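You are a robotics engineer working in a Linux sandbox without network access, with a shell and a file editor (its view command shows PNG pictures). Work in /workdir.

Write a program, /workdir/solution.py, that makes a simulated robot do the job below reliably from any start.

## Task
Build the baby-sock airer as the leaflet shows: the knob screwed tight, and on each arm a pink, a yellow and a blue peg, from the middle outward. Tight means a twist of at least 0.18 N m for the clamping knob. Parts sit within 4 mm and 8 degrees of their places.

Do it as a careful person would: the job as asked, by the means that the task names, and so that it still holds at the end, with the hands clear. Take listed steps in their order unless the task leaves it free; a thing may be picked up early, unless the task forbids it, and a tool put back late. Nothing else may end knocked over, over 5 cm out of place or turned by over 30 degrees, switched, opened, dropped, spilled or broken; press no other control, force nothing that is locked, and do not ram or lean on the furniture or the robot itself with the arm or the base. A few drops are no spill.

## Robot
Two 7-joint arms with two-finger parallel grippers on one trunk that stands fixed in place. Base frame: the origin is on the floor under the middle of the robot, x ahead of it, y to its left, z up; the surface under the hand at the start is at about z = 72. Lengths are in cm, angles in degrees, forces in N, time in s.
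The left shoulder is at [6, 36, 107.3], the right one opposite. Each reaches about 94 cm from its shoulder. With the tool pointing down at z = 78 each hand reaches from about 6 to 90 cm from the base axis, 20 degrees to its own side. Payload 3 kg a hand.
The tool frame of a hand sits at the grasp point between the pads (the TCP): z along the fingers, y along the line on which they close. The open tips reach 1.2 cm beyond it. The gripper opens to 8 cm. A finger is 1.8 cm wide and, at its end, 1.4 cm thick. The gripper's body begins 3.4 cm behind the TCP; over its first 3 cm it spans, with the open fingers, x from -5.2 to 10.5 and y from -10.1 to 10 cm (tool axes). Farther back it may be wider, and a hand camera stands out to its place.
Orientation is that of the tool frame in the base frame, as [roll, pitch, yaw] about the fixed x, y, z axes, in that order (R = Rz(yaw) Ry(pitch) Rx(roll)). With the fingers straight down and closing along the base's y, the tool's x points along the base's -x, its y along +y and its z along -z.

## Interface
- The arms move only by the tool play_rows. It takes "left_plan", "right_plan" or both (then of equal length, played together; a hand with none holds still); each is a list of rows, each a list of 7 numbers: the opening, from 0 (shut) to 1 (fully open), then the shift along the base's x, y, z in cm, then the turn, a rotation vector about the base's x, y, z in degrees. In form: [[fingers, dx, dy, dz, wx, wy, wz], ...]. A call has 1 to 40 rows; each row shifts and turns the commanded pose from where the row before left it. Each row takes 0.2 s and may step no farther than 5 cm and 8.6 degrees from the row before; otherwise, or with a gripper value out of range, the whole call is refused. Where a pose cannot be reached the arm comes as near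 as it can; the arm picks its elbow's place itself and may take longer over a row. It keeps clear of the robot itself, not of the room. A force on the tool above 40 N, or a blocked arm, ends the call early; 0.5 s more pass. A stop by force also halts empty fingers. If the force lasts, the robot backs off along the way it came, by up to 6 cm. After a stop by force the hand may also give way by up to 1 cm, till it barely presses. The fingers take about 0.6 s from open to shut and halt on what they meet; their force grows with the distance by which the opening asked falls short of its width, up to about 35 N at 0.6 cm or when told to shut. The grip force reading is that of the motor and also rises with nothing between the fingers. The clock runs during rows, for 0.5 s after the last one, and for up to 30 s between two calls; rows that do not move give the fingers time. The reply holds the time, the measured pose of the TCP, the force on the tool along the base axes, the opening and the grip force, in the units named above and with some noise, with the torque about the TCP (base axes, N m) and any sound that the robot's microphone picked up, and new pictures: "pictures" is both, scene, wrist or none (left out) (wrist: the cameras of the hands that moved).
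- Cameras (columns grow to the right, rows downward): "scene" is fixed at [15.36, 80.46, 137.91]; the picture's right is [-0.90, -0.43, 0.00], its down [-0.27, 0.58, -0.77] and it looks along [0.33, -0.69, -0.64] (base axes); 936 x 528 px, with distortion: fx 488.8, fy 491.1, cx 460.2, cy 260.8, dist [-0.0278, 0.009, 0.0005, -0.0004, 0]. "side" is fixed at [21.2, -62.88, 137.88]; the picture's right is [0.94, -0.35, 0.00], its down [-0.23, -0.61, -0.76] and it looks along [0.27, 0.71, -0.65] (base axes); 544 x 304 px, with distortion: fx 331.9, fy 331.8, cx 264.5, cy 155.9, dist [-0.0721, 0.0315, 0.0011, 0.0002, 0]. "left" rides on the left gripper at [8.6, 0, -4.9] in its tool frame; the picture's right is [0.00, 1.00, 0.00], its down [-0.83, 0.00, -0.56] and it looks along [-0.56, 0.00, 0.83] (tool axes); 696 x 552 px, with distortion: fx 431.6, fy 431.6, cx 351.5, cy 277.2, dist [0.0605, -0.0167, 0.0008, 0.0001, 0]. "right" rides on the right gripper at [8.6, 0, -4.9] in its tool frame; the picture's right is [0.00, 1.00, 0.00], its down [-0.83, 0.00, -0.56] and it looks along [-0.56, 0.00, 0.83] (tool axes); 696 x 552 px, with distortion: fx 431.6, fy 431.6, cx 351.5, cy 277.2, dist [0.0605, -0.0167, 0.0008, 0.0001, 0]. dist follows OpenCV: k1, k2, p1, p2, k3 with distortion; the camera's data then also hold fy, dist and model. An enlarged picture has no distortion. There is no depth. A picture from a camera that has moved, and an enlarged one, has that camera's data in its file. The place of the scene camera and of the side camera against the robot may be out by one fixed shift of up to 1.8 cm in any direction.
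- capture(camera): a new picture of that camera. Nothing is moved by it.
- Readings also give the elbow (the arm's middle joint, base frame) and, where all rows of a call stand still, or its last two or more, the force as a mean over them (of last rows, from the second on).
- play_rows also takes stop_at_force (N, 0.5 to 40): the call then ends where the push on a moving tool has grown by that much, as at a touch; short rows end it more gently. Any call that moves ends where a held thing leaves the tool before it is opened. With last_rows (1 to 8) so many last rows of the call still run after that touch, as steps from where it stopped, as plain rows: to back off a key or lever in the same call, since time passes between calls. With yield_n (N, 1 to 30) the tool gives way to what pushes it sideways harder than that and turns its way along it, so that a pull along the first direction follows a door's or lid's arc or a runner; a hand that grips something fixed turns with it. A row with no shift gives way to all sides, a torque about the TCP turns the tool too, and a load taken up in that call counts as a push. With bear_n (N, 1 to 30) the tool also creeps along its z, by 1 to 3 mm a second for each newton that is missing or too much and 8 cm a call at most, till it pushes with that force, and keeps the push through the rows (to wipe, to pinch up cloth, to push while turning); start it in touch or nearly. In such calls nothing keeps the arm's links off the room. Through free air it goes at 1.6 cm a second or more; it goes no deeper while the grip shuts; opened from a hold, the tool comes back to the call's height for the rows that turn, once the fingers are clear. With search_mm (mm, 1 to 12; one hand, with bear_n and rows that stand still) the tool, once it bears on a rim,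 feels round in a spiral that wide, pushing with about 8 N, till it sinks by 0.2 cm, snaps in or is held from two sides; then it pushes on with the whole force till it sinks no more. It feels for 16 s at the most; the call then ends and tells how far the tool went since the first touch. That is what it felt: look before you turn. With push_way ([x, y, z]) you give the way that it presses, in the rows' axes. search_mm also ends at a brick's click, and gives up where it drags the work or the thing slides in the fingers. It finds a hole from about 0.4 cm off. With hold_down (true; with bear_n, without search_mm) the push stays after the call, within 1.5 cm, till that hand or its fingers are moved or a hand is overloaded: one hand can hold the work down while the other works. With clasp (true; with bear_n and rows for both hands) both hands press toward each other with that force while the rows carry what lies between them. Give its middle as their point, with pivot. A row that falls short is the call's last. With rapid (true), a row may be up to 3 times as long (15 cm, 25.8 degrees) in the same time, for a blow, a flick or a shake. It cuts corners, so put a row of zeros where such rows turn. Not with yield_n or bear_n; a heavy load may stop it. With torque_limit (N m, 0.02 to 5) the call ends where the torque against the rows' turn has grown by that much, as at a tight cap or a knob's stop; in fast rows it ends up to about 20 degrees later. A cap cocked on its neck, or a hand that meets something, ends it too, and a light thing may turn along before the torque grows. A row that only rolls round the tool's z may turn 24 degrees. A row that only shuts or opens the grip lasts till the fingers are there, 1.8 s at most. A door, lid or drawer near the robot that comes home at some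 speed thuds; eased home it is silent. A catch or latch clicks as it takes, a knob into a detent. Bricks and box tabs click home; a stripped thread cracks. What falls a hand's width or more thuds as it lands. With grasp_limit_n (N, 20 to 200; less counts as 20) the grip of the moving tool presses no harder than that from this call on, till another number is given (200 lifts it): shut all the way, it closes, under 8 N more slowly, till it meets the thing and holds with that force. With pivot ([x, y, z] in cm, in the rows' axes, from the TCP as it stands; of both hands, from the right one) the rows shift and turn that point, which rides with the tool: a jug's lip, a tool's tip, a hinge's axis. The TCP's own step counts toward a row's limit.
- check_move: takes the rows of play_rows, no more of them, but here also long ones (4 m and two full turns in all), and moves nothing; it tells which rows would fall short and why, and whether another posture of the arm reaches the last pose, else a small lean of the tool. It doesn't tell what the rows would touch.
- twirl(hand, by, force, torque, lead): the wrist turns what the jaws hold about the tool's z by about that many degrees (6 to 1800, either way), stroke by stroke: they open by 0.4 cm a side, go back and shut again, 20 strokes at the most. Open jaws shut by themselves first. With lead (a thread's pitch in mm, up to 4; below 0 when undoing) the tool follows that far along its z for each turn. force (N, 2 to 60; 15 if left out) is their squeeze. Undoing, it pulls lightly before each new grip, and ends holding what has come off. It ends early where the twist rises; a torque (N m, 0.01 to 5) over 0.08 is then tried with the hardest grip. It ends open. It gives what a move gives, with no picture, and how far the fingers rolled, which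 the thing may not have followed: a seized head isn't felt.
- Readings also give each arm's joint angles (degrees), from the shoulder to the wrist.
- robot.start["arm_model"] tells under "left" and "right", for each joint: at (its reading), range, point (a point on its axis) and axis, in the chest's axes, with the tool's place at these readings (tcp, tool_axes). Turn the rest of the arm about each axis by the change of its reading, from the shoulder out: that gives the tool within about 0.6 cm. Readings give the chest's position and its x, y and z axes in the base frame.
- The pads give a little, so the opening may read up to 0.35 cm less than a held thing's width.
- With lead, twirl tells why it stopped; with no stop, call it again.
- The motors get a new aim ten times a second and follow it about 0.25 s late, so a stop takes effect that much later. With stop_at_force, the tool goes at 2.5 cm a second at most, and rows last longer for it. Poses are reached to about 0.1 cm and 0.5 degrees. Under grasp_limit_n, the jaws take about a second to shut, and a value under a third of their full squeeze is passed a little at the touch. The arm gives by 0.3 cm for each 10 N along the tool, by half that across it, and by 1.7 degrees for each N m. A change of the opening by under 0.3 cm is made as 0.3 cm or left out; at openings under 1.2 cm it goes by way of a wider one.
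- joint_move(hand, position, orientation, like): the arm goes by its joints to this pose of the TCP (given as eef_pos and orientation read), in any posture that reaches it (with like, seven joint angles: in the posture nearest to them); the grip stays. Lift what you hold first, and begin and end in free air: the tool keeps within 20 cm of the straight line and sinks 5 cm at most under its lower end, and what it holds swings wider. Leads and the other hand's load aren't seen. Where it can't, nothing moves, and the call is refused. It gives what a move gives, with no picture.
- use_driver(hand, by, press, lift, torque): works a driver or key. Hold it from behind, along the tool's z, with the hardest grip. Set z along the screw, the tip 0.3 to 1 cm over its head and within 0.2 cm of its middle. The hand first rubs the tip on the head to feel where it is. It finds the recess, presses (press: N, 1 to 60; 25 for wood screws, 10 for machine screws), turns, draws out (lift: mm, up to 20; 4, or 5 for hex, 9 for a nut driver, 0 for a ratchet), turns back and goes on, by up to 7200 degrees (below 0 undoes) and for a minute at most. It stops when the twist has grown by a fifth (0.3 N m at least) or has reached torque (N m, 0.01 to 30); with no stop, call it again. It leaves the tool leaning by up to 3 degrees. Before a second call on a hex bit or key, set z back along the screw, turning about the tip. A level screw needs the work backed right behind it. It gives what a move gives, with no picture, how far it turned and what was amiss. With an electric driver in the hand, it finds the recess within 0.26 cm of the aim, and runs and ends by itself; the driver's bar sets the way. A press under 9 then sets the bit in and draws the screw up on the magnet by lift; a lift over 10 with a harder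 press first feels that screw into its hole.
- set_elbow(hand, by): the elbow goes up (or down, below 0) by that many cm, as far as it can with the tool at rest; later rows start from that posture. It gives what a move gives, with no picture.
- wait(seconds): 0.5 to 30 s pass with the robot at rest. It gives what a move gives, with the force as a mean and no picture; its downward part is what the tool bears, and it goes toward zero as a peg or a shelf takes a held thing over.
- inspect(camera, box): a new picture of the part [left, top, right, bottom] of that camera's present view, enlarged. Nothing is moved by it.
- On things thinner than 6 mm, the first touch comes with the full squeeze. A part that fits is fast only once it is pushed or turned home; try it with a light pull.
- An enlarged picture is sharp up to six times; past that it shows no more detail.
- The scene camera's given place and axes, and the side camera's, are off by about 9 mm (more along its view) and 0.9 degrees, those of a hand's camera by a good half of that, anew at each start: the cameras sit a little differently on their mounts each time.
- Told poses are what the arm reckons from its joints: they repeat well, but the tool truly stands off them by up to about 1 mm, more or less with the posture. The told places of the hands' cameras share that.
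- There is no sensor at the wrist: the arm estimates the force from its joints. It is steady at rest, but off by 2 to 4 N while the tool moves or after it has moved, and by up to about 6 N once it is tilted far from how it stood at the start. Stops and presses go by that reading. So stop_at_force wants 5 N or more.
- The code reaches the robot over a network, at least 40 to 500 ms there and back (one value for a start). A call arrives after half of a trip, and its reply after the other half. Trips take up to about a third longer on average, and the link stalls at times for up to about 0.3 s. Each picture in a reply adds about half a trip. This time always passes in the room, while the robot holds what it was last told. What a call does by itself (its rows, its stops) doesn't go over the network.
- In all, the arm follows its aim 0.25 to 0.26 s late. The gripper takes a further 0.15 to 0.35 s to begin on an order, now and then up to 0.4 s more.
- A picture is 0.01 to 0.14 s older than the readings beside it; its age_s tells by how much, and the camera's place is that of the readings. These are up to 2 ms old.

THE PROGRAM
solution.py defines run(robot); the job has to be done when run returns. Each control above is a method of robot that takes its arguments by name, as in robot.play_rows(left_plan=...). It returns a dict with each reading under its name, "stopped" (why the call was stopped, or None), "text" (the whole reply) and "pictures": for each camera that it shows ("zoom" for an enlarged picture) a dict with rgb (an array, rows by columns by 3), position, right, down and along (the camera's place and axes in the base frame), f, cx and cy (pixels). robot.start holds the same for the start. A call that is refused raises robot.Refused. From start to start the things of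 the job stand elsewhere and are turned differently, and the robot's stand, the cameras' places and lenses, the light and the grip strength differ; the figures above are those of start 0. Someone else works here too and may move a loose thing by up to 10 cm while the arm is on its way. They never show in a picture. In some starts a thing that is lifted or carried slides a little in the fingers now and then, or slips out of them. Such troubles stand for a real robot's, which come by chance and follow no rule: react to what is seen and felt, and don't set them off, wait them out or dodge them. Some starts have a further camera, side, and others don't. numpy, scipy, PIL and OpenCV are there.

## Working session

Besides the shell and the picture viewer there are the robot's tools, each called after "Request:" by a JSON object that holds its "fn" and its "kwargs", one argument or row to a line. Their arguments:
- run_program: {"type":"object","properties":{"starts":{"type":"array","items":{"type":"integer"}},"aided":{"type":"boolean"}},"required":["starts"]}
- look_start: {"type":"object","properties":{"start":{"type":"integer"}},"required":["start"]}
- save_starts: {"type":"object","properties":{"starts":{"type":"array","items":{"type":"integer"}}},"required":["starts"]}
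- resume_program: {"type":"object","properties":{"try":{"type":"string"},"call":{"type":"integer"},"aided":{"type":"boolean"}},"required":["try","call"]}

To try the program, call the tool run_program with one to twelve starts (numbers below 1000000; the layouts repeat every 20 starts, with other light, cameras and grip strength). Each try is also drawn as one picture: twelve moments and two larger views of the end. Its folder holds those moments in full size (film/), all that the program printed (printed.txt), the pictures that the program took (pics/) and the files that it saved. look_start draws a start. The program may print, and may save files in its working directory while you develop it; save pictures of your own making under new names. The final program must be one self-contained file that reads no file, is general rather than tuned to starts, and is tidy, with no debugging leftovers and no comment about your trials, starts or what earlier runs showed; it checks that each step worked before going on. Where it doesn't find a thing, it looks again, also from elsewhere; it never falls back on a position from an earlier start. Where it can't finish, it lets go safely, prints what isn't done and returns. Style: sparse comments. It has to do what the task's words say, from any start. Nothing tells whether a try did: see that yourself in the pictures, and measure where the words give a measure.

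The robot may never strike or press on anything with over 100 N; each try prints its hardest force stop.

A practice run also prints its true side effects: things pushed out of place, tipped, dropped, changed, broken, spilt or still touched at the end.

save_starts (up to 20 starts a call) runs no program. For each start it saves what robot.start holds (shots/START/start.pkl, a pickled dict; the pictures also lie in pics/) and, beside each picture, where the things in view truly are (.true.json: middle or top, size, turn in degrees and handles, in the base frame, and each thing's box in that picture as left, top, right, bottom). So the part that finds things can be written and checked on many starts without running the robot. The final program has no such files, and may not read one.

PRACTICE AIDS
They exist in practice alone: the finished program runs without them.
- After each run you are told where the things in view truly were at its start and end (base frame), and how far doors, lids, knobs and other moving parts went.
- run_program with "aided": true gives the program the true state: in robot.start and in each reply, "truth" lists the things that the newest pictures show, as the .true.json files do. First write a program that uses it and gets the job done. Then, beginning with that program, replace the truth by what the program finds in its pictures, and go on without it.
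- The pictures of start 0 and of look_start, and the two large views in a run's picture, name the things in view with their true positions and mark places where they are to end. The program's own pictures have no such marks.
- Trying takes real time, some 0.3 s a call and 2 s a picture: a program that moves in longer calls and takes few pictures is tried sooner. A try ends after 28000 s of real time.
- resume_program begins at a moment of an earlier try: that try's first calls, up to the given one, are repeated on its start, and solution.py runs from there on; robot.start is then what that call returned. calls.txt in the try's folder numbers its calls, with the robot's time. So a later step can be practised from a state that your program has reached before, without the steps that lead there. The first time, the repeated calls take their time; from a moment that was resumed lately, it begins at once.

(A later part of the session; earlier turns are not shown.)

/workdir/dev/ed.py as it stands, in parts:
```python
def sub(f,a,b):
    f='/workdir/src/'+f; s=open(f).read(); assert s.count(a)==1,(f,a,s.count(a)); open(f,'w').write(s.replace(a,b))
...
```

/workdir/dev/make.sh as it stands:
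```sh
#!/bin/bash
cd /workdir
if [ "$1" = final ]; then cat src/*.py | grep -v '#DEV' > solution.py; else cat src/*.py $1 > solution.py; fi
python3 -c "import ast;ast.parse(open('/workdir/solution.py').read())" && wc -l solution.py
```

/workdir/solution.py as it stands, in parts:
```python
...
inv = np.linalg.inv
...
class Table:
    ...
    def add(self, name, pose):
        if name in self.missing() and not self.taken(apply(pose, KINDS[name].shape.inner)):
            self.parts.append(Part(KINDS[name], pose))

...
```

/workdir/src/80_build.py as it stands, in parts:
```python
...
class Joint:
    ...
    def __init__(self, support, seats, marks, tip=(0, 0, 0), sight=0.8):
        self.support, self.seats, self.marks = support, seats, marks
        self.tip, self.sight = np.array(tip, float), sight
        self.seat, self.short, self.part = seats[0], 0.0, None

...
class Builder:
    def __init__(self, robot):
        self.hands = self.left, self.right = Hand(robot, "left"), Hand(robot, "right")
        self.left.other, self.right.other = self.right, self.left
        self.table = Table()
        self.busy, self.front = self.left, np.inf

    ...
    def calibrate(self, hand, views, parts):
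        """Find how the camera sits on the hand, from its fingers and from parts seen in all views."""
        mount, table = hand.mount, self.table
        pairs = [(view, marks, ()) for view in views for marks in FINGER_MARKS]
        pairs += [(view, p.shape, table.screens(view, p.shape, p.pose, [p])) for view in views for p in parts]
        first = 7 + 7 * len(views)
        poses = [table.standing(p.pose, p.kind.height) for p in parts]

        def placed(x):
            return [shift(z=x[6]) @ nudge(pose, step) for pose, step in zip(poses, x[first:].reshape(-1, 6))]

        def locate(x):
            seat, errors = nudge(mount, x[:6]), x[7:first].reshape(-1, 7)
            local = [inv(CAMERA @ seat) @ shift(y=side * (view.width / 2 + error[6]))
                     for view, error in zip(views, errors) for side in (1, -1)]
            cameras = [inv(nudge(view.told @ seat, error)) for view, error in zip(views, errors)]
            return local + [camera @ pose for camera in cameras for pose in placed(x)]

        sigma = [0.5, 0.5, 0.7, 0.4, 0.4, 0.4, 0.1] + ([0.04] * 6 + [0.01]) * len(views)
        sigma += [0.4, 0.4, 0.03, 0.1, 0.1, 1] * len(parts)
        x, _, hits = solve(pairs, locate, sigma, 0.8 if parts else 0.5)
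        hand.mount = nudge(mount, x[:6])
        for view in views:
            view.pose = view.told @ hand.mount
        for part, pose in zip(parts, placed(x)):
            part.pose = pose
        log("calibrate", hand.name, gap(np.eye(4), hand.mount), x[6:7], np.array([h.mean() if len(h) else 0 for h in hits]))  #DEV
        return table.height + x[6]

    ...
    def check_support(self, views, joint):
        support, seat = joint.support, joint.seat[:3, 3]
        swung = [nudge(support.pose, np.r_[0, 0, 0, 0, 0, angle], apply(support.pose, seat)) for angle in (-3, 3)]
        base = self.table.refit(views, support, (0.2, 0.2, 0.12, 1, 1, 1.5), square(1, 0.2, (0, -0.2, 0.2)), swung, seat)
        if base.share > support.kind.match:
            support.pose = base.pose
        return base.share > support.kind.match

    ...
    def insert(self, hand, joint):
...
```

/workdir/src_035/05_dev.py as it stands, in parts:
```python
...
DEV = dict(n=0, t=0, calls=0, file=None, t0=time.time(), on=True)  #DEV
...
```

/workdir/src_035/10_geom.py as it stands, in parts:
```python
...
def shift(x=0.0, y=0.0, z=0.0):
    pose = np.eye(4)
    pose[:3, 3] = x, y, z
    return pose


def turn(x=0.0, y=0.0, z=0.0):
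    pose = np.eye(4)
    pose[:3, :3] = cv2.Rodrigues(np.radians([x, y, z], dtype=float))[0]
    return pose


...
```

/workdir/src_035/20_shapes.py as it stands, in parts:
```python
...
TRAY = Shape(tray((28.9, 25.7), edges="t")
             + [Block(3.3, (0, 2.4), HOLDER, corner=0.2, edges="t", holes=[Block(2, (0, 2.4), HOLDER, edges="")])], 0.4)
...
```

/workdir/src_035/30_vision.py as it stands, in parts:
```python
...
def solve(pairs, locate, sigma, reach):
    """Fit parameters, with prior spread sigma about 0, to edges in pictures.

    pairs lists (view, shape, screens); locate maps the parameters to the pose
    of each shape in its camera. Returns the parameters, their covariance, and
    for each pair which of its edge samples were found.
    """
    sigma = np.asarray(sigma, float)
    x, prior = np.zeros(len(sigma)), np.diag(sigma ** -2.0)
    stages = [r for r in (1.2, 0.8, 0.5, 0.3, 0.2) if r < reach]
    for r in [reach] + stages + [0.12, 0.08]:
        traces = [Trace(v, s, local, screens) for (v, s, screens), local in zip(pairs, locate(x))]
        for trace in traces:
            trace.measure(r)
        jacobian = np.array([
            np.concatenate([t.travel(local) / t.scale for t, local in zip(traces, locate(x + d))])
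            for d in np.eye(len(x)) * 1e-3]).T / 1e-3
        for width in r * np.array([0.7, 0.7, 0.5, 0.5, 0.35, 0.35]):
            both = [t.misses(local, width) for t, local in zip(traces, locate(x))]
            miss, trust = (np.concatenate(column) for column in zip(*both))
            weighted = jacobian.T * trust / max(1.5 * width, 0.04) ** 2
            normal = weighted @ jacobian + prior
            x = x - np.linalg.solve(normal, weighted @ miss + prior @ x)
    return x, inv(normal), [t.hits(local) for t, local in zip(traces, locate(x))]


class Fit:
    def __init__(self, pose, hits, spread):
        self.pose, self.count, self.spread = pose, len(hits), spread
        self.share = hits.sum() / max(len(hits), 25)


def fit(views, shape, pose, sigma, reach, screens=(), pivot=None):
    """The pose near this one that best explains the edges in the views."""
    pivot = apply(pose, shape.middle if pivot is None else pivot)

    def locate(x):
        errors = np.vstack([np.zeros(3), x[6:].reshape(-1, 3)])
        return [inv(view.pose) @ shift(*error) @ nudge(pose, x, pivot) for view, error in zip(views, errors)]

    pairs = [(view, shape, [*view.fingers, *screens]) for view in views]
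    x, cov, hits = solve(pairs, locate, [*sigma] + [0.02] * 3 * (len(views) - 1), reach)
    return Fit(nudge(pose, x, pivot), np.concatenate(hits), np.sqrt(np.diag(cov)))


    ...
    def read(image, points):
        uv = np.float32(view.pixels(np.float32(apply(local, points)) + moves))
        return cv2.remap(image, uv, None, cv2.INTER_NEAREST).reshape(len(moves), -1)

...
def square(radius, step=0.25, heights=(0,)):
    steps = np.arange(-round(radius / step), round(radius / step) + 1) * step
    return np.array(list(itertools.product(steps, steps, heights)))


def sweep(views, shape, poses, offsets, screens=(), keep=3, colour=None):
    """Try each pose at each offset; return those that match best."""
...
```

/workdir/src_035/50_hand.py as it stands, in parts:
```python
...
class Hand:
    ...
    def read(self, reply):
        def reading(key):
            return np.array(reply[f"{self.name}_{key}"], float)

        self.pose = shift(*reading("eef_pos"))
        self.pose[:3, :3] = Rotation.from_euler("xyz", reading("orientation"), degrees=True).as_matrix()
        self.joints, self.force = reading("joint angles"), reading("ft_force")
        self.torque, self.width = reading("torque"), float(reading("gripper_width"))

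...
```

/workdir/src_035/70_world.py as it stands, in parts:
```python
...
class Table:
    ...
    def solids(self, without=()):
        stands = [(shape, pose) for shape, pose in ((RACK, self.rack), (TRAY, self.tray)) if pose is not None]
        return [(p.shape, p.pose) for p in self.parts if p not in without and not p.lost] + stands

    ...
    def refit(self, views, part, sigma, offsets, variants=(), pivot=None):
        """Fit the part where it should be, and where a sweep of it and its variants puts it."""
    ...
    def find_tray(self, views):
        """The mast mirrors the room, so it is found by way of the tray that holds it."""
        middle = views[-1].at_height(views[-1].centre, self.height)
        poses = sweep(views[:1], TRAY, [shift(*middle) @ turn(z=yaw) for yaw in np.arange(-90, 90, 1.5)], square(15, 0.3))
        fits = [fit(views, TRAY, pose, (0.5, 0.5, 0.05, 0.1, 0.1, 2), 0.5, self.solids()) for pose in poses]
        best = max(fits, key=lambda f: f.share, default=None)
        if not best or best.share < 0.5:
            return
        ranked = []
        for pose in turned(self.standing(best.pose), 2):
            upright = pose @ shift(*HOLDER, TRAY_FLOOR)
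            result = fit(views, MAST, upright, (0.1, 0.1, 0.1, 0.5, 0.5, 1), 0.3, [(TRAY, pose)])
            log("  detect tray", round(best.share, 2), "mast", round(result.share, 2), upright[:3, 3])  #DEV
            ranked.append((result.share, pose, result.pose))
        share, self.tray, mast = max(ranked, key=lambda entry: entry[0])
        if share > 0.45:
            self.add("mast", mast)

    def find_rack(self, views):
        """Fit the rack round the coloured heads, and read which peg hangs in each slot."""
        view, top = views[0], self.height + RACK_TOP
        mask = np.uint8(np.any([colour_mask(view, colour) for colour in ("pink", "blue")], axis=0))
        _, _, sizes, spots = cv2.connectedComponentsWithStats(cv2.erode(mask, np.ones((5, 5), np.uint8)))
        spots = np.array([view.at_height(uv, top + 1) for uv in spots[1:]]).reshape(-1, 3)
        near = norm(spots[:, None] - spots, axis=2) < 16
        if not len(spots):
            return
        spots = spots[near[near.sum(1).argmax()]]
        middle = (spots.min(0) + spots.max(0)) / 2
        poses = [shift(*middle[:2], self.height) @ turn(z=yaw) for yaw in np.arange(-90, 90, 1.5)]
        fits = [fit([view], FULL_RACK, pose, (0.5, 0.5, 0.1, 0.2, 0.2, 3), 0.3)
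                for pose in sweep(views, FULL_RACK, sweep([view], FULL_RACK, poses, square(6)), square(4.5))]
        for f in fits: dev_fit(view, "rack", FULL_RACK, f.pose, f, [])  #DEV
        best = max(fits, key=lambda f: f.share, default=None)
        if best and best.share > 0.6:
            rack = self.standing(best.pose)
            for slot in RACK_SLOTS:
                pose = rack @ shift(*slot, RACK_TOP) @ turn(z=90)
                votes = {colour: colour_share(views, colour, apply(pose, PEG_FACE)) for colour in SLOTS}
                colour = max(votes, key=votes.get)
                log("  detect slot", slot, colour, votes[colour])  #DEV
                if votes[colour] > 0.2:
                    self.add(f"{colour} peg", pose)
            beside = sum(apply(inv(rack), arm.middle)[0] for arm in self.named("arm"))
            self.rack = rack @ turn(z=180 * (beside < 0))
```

```bash
cd /workdir; grep -n "\.spread\|\.torque" src/*.py; python3 - <<'E'
import sys; sys.path.insert(0,'dev')
from ed import *
sub('30_vision.py','''    of each shape in its camera. Returns the parameters, their covariance, and
    for each pair which of its edge samples were found.''','''    of each shape in its camera. Returns the parameters, and for each pair which
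    of its edge samples were found.''')
sub('30_vision.py','''            normal = weighted @ jacobian + prior
            x = x - np.linalg.solve(normal, weighted @ miss + prior @ x)
    return x, inv(normal), [''','''            x = x - np.linalg.solve(weighted @ jacobian + prior, weighted @ miss + prior @ x)
    return x, [''')
sub('30_vision.py','''    def __init__(self, pose, hits, spread):
        self.pose, self.count, self.spread = pose, len(hits), spread''','''    def __init__(self, pose, hits):
        self.pose, self.count = pose, len(hits)''')
sub('30_vision.py','''    x, cov, hits = solve(''','''    x, hits = solve(''')
sub('30_vision.py''',''', np.concatenate(hits), np.sqrt(np.diag(cov)))''',''', np.concatenate(hits))''')
sub('80_build.py','x, _, hits = solve(','x, hits = solve(')
sub('50_hand.py','''        self.torque, self.width = reading("torque"), float(reading("gripper_width"))''','''        self.width = float(reading("gripper_width"))''')
E
dev/make.sh final
python3 - <<'E'
import ast,collections,re
src=open('/workdir/solution.py').read(); t=ast.parse(src)
loads=collections.Counter(); stores=set()
for n in ast.walk(t):
    if isinstance(n,ast.Name): (loads.update([n.id]) if isinstance(n.ctx,ast.Load) else stores.add(n.id))
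    elif isinstance(n,ast.Attribute): (loads.update([n.attr]) if isinstance(n.ctx,ast.Load) else stores.add(n.attr))
    elif isinstance(n,(ast.FunctionDef,ast.ClassDef)): stores.add(n.name)
    elif isinstance(n,ast.alias): stores.add((n.asname or n.name))
print('unused',[s for s in stores if not loads[s]])
import builtins,symtable
glob={s.get_name() for s in symtable.symtable(src,'s','exec').get_symbols() if s.is_assigned() or s.is_imported()}
def walk(tb):
    for s in tb.get_symbols():
        if s.is_global() and s.get_name() not in glob and not hasattr(builtins,s.get_name()): print('undefined',tb.get_name(),s.get_name())
    for c in tb.get_children(): walk(c)
walk(symtable.symtable(src,'s','exec'))
for f in ast.walk(t):
    if isinstance(f,ast.FunctionDef):
        l={n.id for n in ast.walk(f) if isinstance(n,ast.Name) and isinstance(n.ctx,ast.Load)}
        s={n.id for n in ast.walk(f) if isinstance(n,ast.Name) and isinstance(n.ctx,ast.Store)}|{a.arg for a in f.args.args}
        if s-l-{'_','self'}: print(f.name,s-l-{'_','self'})
print([ (i+1,len(l)) for i,l in enumerate(src.split('\n')) if len(l)>120])
print([l.strip() for l in src.split('\n') if '#' in l and '---' not in l])
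print(re.findall(r'.*\b(?:log|dev_\w+|print|open|pickle)\(.*',src))
E
sed -n 10,22p solution.py; tail -14 solution.py
```

```text
src/30_vision.py:150:        self.pose, self.count, self.spread = pose, len(hits), spread
src/50_hand.py:75:        self.torque, self.width = reading("torque"), float(reading("gripper_width"))
2066 solution.py
unused ['sizes', '__init__', '_', 'run']
find_rack {'sizes'}
calibrate {'hits'}
[(1174, 122), (1700, 121)]
['THREAD, PITCH, TIGHT = 0.75, 1.25, 0.26  # cm, mm a turn, N m', '# Sharpening leaves weak echoes beside a strong edge.', "# Colours as (log red/green, log blue/green), less those of the table's wood.", '# Flipped on an arm, the camera faces away from the hub.', '# The share of its edge samples that a part has to show to be recognised.', '# -- moving about', '# -- looking', '# -- taking and placing', '# A peg that still stands on its neck drops in once it is let go, or else is taken again.', "# The held part's distance from the camera is what is least sure.", '# -- fallen parts', '# -- the job', '# The knob draws the parts flat onto their seats, and may turn the foot a little.']
['        picture = np.log(view.blurred(max(0.8, sigma * 0.6)) + 40)', '    field = edge_directions(view, 1.3 ** max(0, round(np.log(0.13 * trace.scale) / np.log(1.3))))', '    level = np.log(view.blurred(1.4) + 6)', '        print(f"Not finished: {why}. Still to be fitted: {builder.undone()}.")']

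import cv2
import numpy as np
from scipy.optimize import linear_sum_assignment
from scipy.spatial import KDTree
from scipy.spatial.transform import Rotation


# ---------------------------------------------------------------- geometry

EX, EY, EZ = np.eye(3)
norm = np.linalg.norm
inv = np.linalg.inv

    def undone(self):
        left = {name: count - sum(part.seated for part in self.table.named(name)) for name, count in NEEDED.items()}
        return ", ".join(f"{count} x {name}" for name, count in left.items() if count and name != "foot")


def run(robot):
    builder = Builder(robot)
    try:
        builder.build()
    except (Setback, Impasse) as why:
        print(f"Not finished: {why}. Still to be fitted: {builder.undone()}.")
    finally:
        builder.withdraw()
```

```bash
cd /workdir; python3 - <<'E'
import sys; sys.path.insert(0,'dev')
from ed import *
sub('70_world.py','''        _, _, sizes, spots = cv2.connectedComponentsWithStats(cv2.erode(mask, np.ones((5, 5), np.uint8)))''','''        spots = cv2.connectedComponentsWithStats(cv2.erode(mask, np.ones((5, 5), np.uint8)))[3]''')
sub('80_build.py','x, hits = solve(pairs, locate, sigma, 0.8 if parts else 0.5)','x, _ = solve(pairs, locate, sigma, 0.8 if parts else 0.5)')
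sub('80_build.py','for h in hits]))  #DEV','for h in _]))  #DEV')
sub('70_world.py','''        poses = sweep(views[:1], TRAY, [shift(*middle) @ turn(z=yaw) for yaw in np.arange(-90, 90, 1.5)], square(15, 0.3))
        fits = [fit(views, TRAY, pose, (0.5, 0.5, 0.05, 0.1, 0.1, 2), 0.5, self.solids()) for pose in poses]''','''        poses = [shift(*middle) @ turn(z=yaw) for yaw in np.arange(-90, 90, 1.5)]
        fits = [fit(views, TRAY, pose, (0.5, 0.5, 0.05, 0.1, 0.1, 2), 0.5, self.solids())
                for pose in sweep(views[:1], TRAY, poses, square(15, 0.3))]''')
sub('80_build.py','''        base = self.table.refit(views, support, (0.2, 0.2, 0.12, 1, 1, 1.5), square(1, 0.2, (0, -0.2, 0.2)), swung, seat)''','''        offsets = square(1, 0.2, (0, -0.2, 0.2))
        base = self.table.refit(views, support, (0.2, 0.2, 0.12, 1, 1, 1.5), offsets, swung, seat)''')
E
dev/make.sh; cat dev/lib.py | head -20; timeout 550 bash dev/dryall.sh; ls runs | head -8; ls runs/001*/pics runs/002*/pics | head -40
```

```text
2133 solution.py
import glob, pickle, sys, time
for f in sorted(glob.glob('/workdir/src/*.py')): exec(compile(open(f).read(), f, 'exec'))
np.set_printoptions(precision=3,suppress=True,linewidth=200)
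def draw(view, items, screens=(), k=1):
    im = cv2.resize(view.rgb, None, fx=k, fy=k, interpolation=cv2.INTER_CUBIC)
    for shape, pose in items:
        local = inv(view.pose)@pose
        t = Trace(view, shape, local, [s for s in screens if s[1] is not pose]); t.measure(0.08); h=t.hits(local)
        for uv,ok in zip(t.uv,h): cv2.circle(im, tuple(np.round(((uv+.5)*k-.5)*16).astype(int)), 20, (0,0,255) if ok else (255,0,0), -1, cv2.LINE_AA, 4)
    return im
def sheet(ims, cols, w=620, out='/tmp/m.png'):
    h=int(w*ims[0].shape[0]/ims[0].shape[1]); ims=[cv2.resize(i,(w,h),interpolation=cv2.INTER_AREA) for i in ims]
    while len(ims)%cols: ims.append(ims[0]*0)
    cv2.imwrite(out,np.vstack([np.hstack(ims[i:i+cols]) for i in range(0,len(ims),cols)])[:,:,::-1])
DEV['on']=False
import json, re
def loadall(f):
    out=[]
    with open(f,'rb') as h:
        while True:
0 9 dL0 mL3 hL1 aL2 aL3 aR3 aR2 kL2 pL1 pL1 pL3 pL3 yL1 yL2 yL2 yR2 bR1 bR1 bR1 bL3
1 8 dL0 mL1 hL0 aR3 aR2 aR2 aR3 kL2 pR2 pR0 pR1 pR3 yR1 yR0 yR1 yR2 bR0 bR0 bR1 bR2
2 10 dL0 mL2 hL2 aR3 aR2 aR2 aR3 kL2 pL2 pL3 pR4 pR4 yR1 yR3 yR3 yR6 bR0 bR2 bR2 bR4
3 8 dL0 mL1 hL1 aL2 aL3 aR3 aR2 kL2 pL1 pL1 pR2 pR4 yR1 yR1 yR1 yR2 bR0 bR1 bR2 bR2
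4 8 dL0 mL0 hL0 aR3 aR2 aR2 aR2 kL2 pR2 pR0 pR0 pR0 yR0 yR0 yR1 yR1 bR0 bR0 bR2 bR2
5 8 dL0 mL1 hL0 aL2 aL3 aR3 aR2 kL2 pL1 pL1 pR2 pR3 yR1 yR0 yR1 yR3 bR0 bR0 bR2 bR2
6 9 dL0 mL0 hL0 aR3 aR2 aR2 aR2 kL2 pL2 pL2 pR2 pR0 yR0 yR0 yR0 yR1 bR0 bR0 bR0 bR2
7 8 dL0 mL1 hL1 aL2 aL3 aR3 aR2 kL2 pL1 pL1 pR2 pR2 yR0 yR0 yR1 yR2 bR0 bR1 bR1 bR2
8 8 dL0 mL2 hL2 aL3 aR3 aR2 aR2 kL2 pR2 pR2 pR3 pR5 yR1 yR2 yR2 yR4 bR1 bR1 bR1 bR4
9 8 dL0 mL2 hL2 aL2 aR3 aR2 aR2 kL2 pL2 pL2 pR3 pR5 yR0 yR1 yR2 yR4 bR1 bR1 bR1 bL4
10 8 dL0 mL0 hL1 aR3 aR2 aR2 aR3 kL2 pR2 pR0 pR2 pR4 yR1 yR0 yR1 yR4 bR1 bR0 bR1 bR3
11 12 dL0 mL1 hL1 aL2 aL2 aR3 aR2 kL2 pL1 pL1 pR2 pR2 yR0 yR0 yR1 yR2 bR1 bR1 bR2 bR3
12 8 dL0 mL2 hL0 aL2 aL2 aR3 aR3 kL2 pL1 pL1 pR2 pR2 yR1 yR0 yR2 yR2 bR0 bR1 bL2 bL0
13 8 dL0 mL2 hL2 aL2 aL2 aL2 aL4 kL0 pL0 pL0 pL2 pL2 yL1 yL1 yL1 yL1 bL1 bL0 bL1 bL2
14 41 dL0 mL1 hL1 aL2 aL3 aR3 aR2 kL2 pL1 pR2 pR1 pR3 yR0 yR1 yR1 yR2 bR1 bR2 bR2 bR4
15 8 dL0 mL0 hL0 aL2 aR3 aR2 aR3 kL2 pL1 pL1 pR2 pR0 yR0 yR0 yR1 yR2 bR0 bR0 bL2 bL0
16 9 dL0 mL2 hL1 aL2 aL2 aR3 aR3 kL2 pL1 pL1 pR2 pL4 yL1 yL1 yL2 yL2 bL0 bL0 bL2 bL2
17 9 dL0 mL1 hL0 aL2 aR3 aR2 aR2 kL2 pL1 pL2 pR2 pR3 yR1 yR0 yR1 yR2 bR0 bR0 bR1 bR2
18 9 dL0 mL0 hL0 aL2 aL2 aL2 aL4 kL3 pL1 pL1 pL1 pL1 yL0 yL1 yL1 yL1 bL0 bL0 bL0 bL1
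19 9 dL0 mL2 hL3 aR3 aR2 aR2 aR2 kL2 pL2 pL2 pR2 pR4 yR2 yR2 yL3 yL5 bL1 bL2 bL3 bR4
002_start0
003_start0
004_start0
005_start0
005_start18
005_start39
005_start4
006_start0
runs/002_start0/pics:
000_left.json
000_left.png
000_right.json
000_right.png
000_scene.json
000_scene.png
000_side.json
000_side.png
001_zoom.json
001_zoom.png
003_left.json
003_left.png
004_zoom.json
004_zoom.png
005_zoom.json
005_zoom.png
006_zoom.json
006_zoom.png
007_zoom.json
007_zoom.png
009_left.json
009_left.png
012_left.json
012_left.png
014_right.json
014_right.pngls: cannot access 'runs/001*/pics': No such file or directory
```

```bash
cd /workdir; dev/make.sh final; cp -r src src_036; cp solution.py final_036.py; grep -c "DEV\|dev_" solution.py
```

```text
2068 solution.py
0
```

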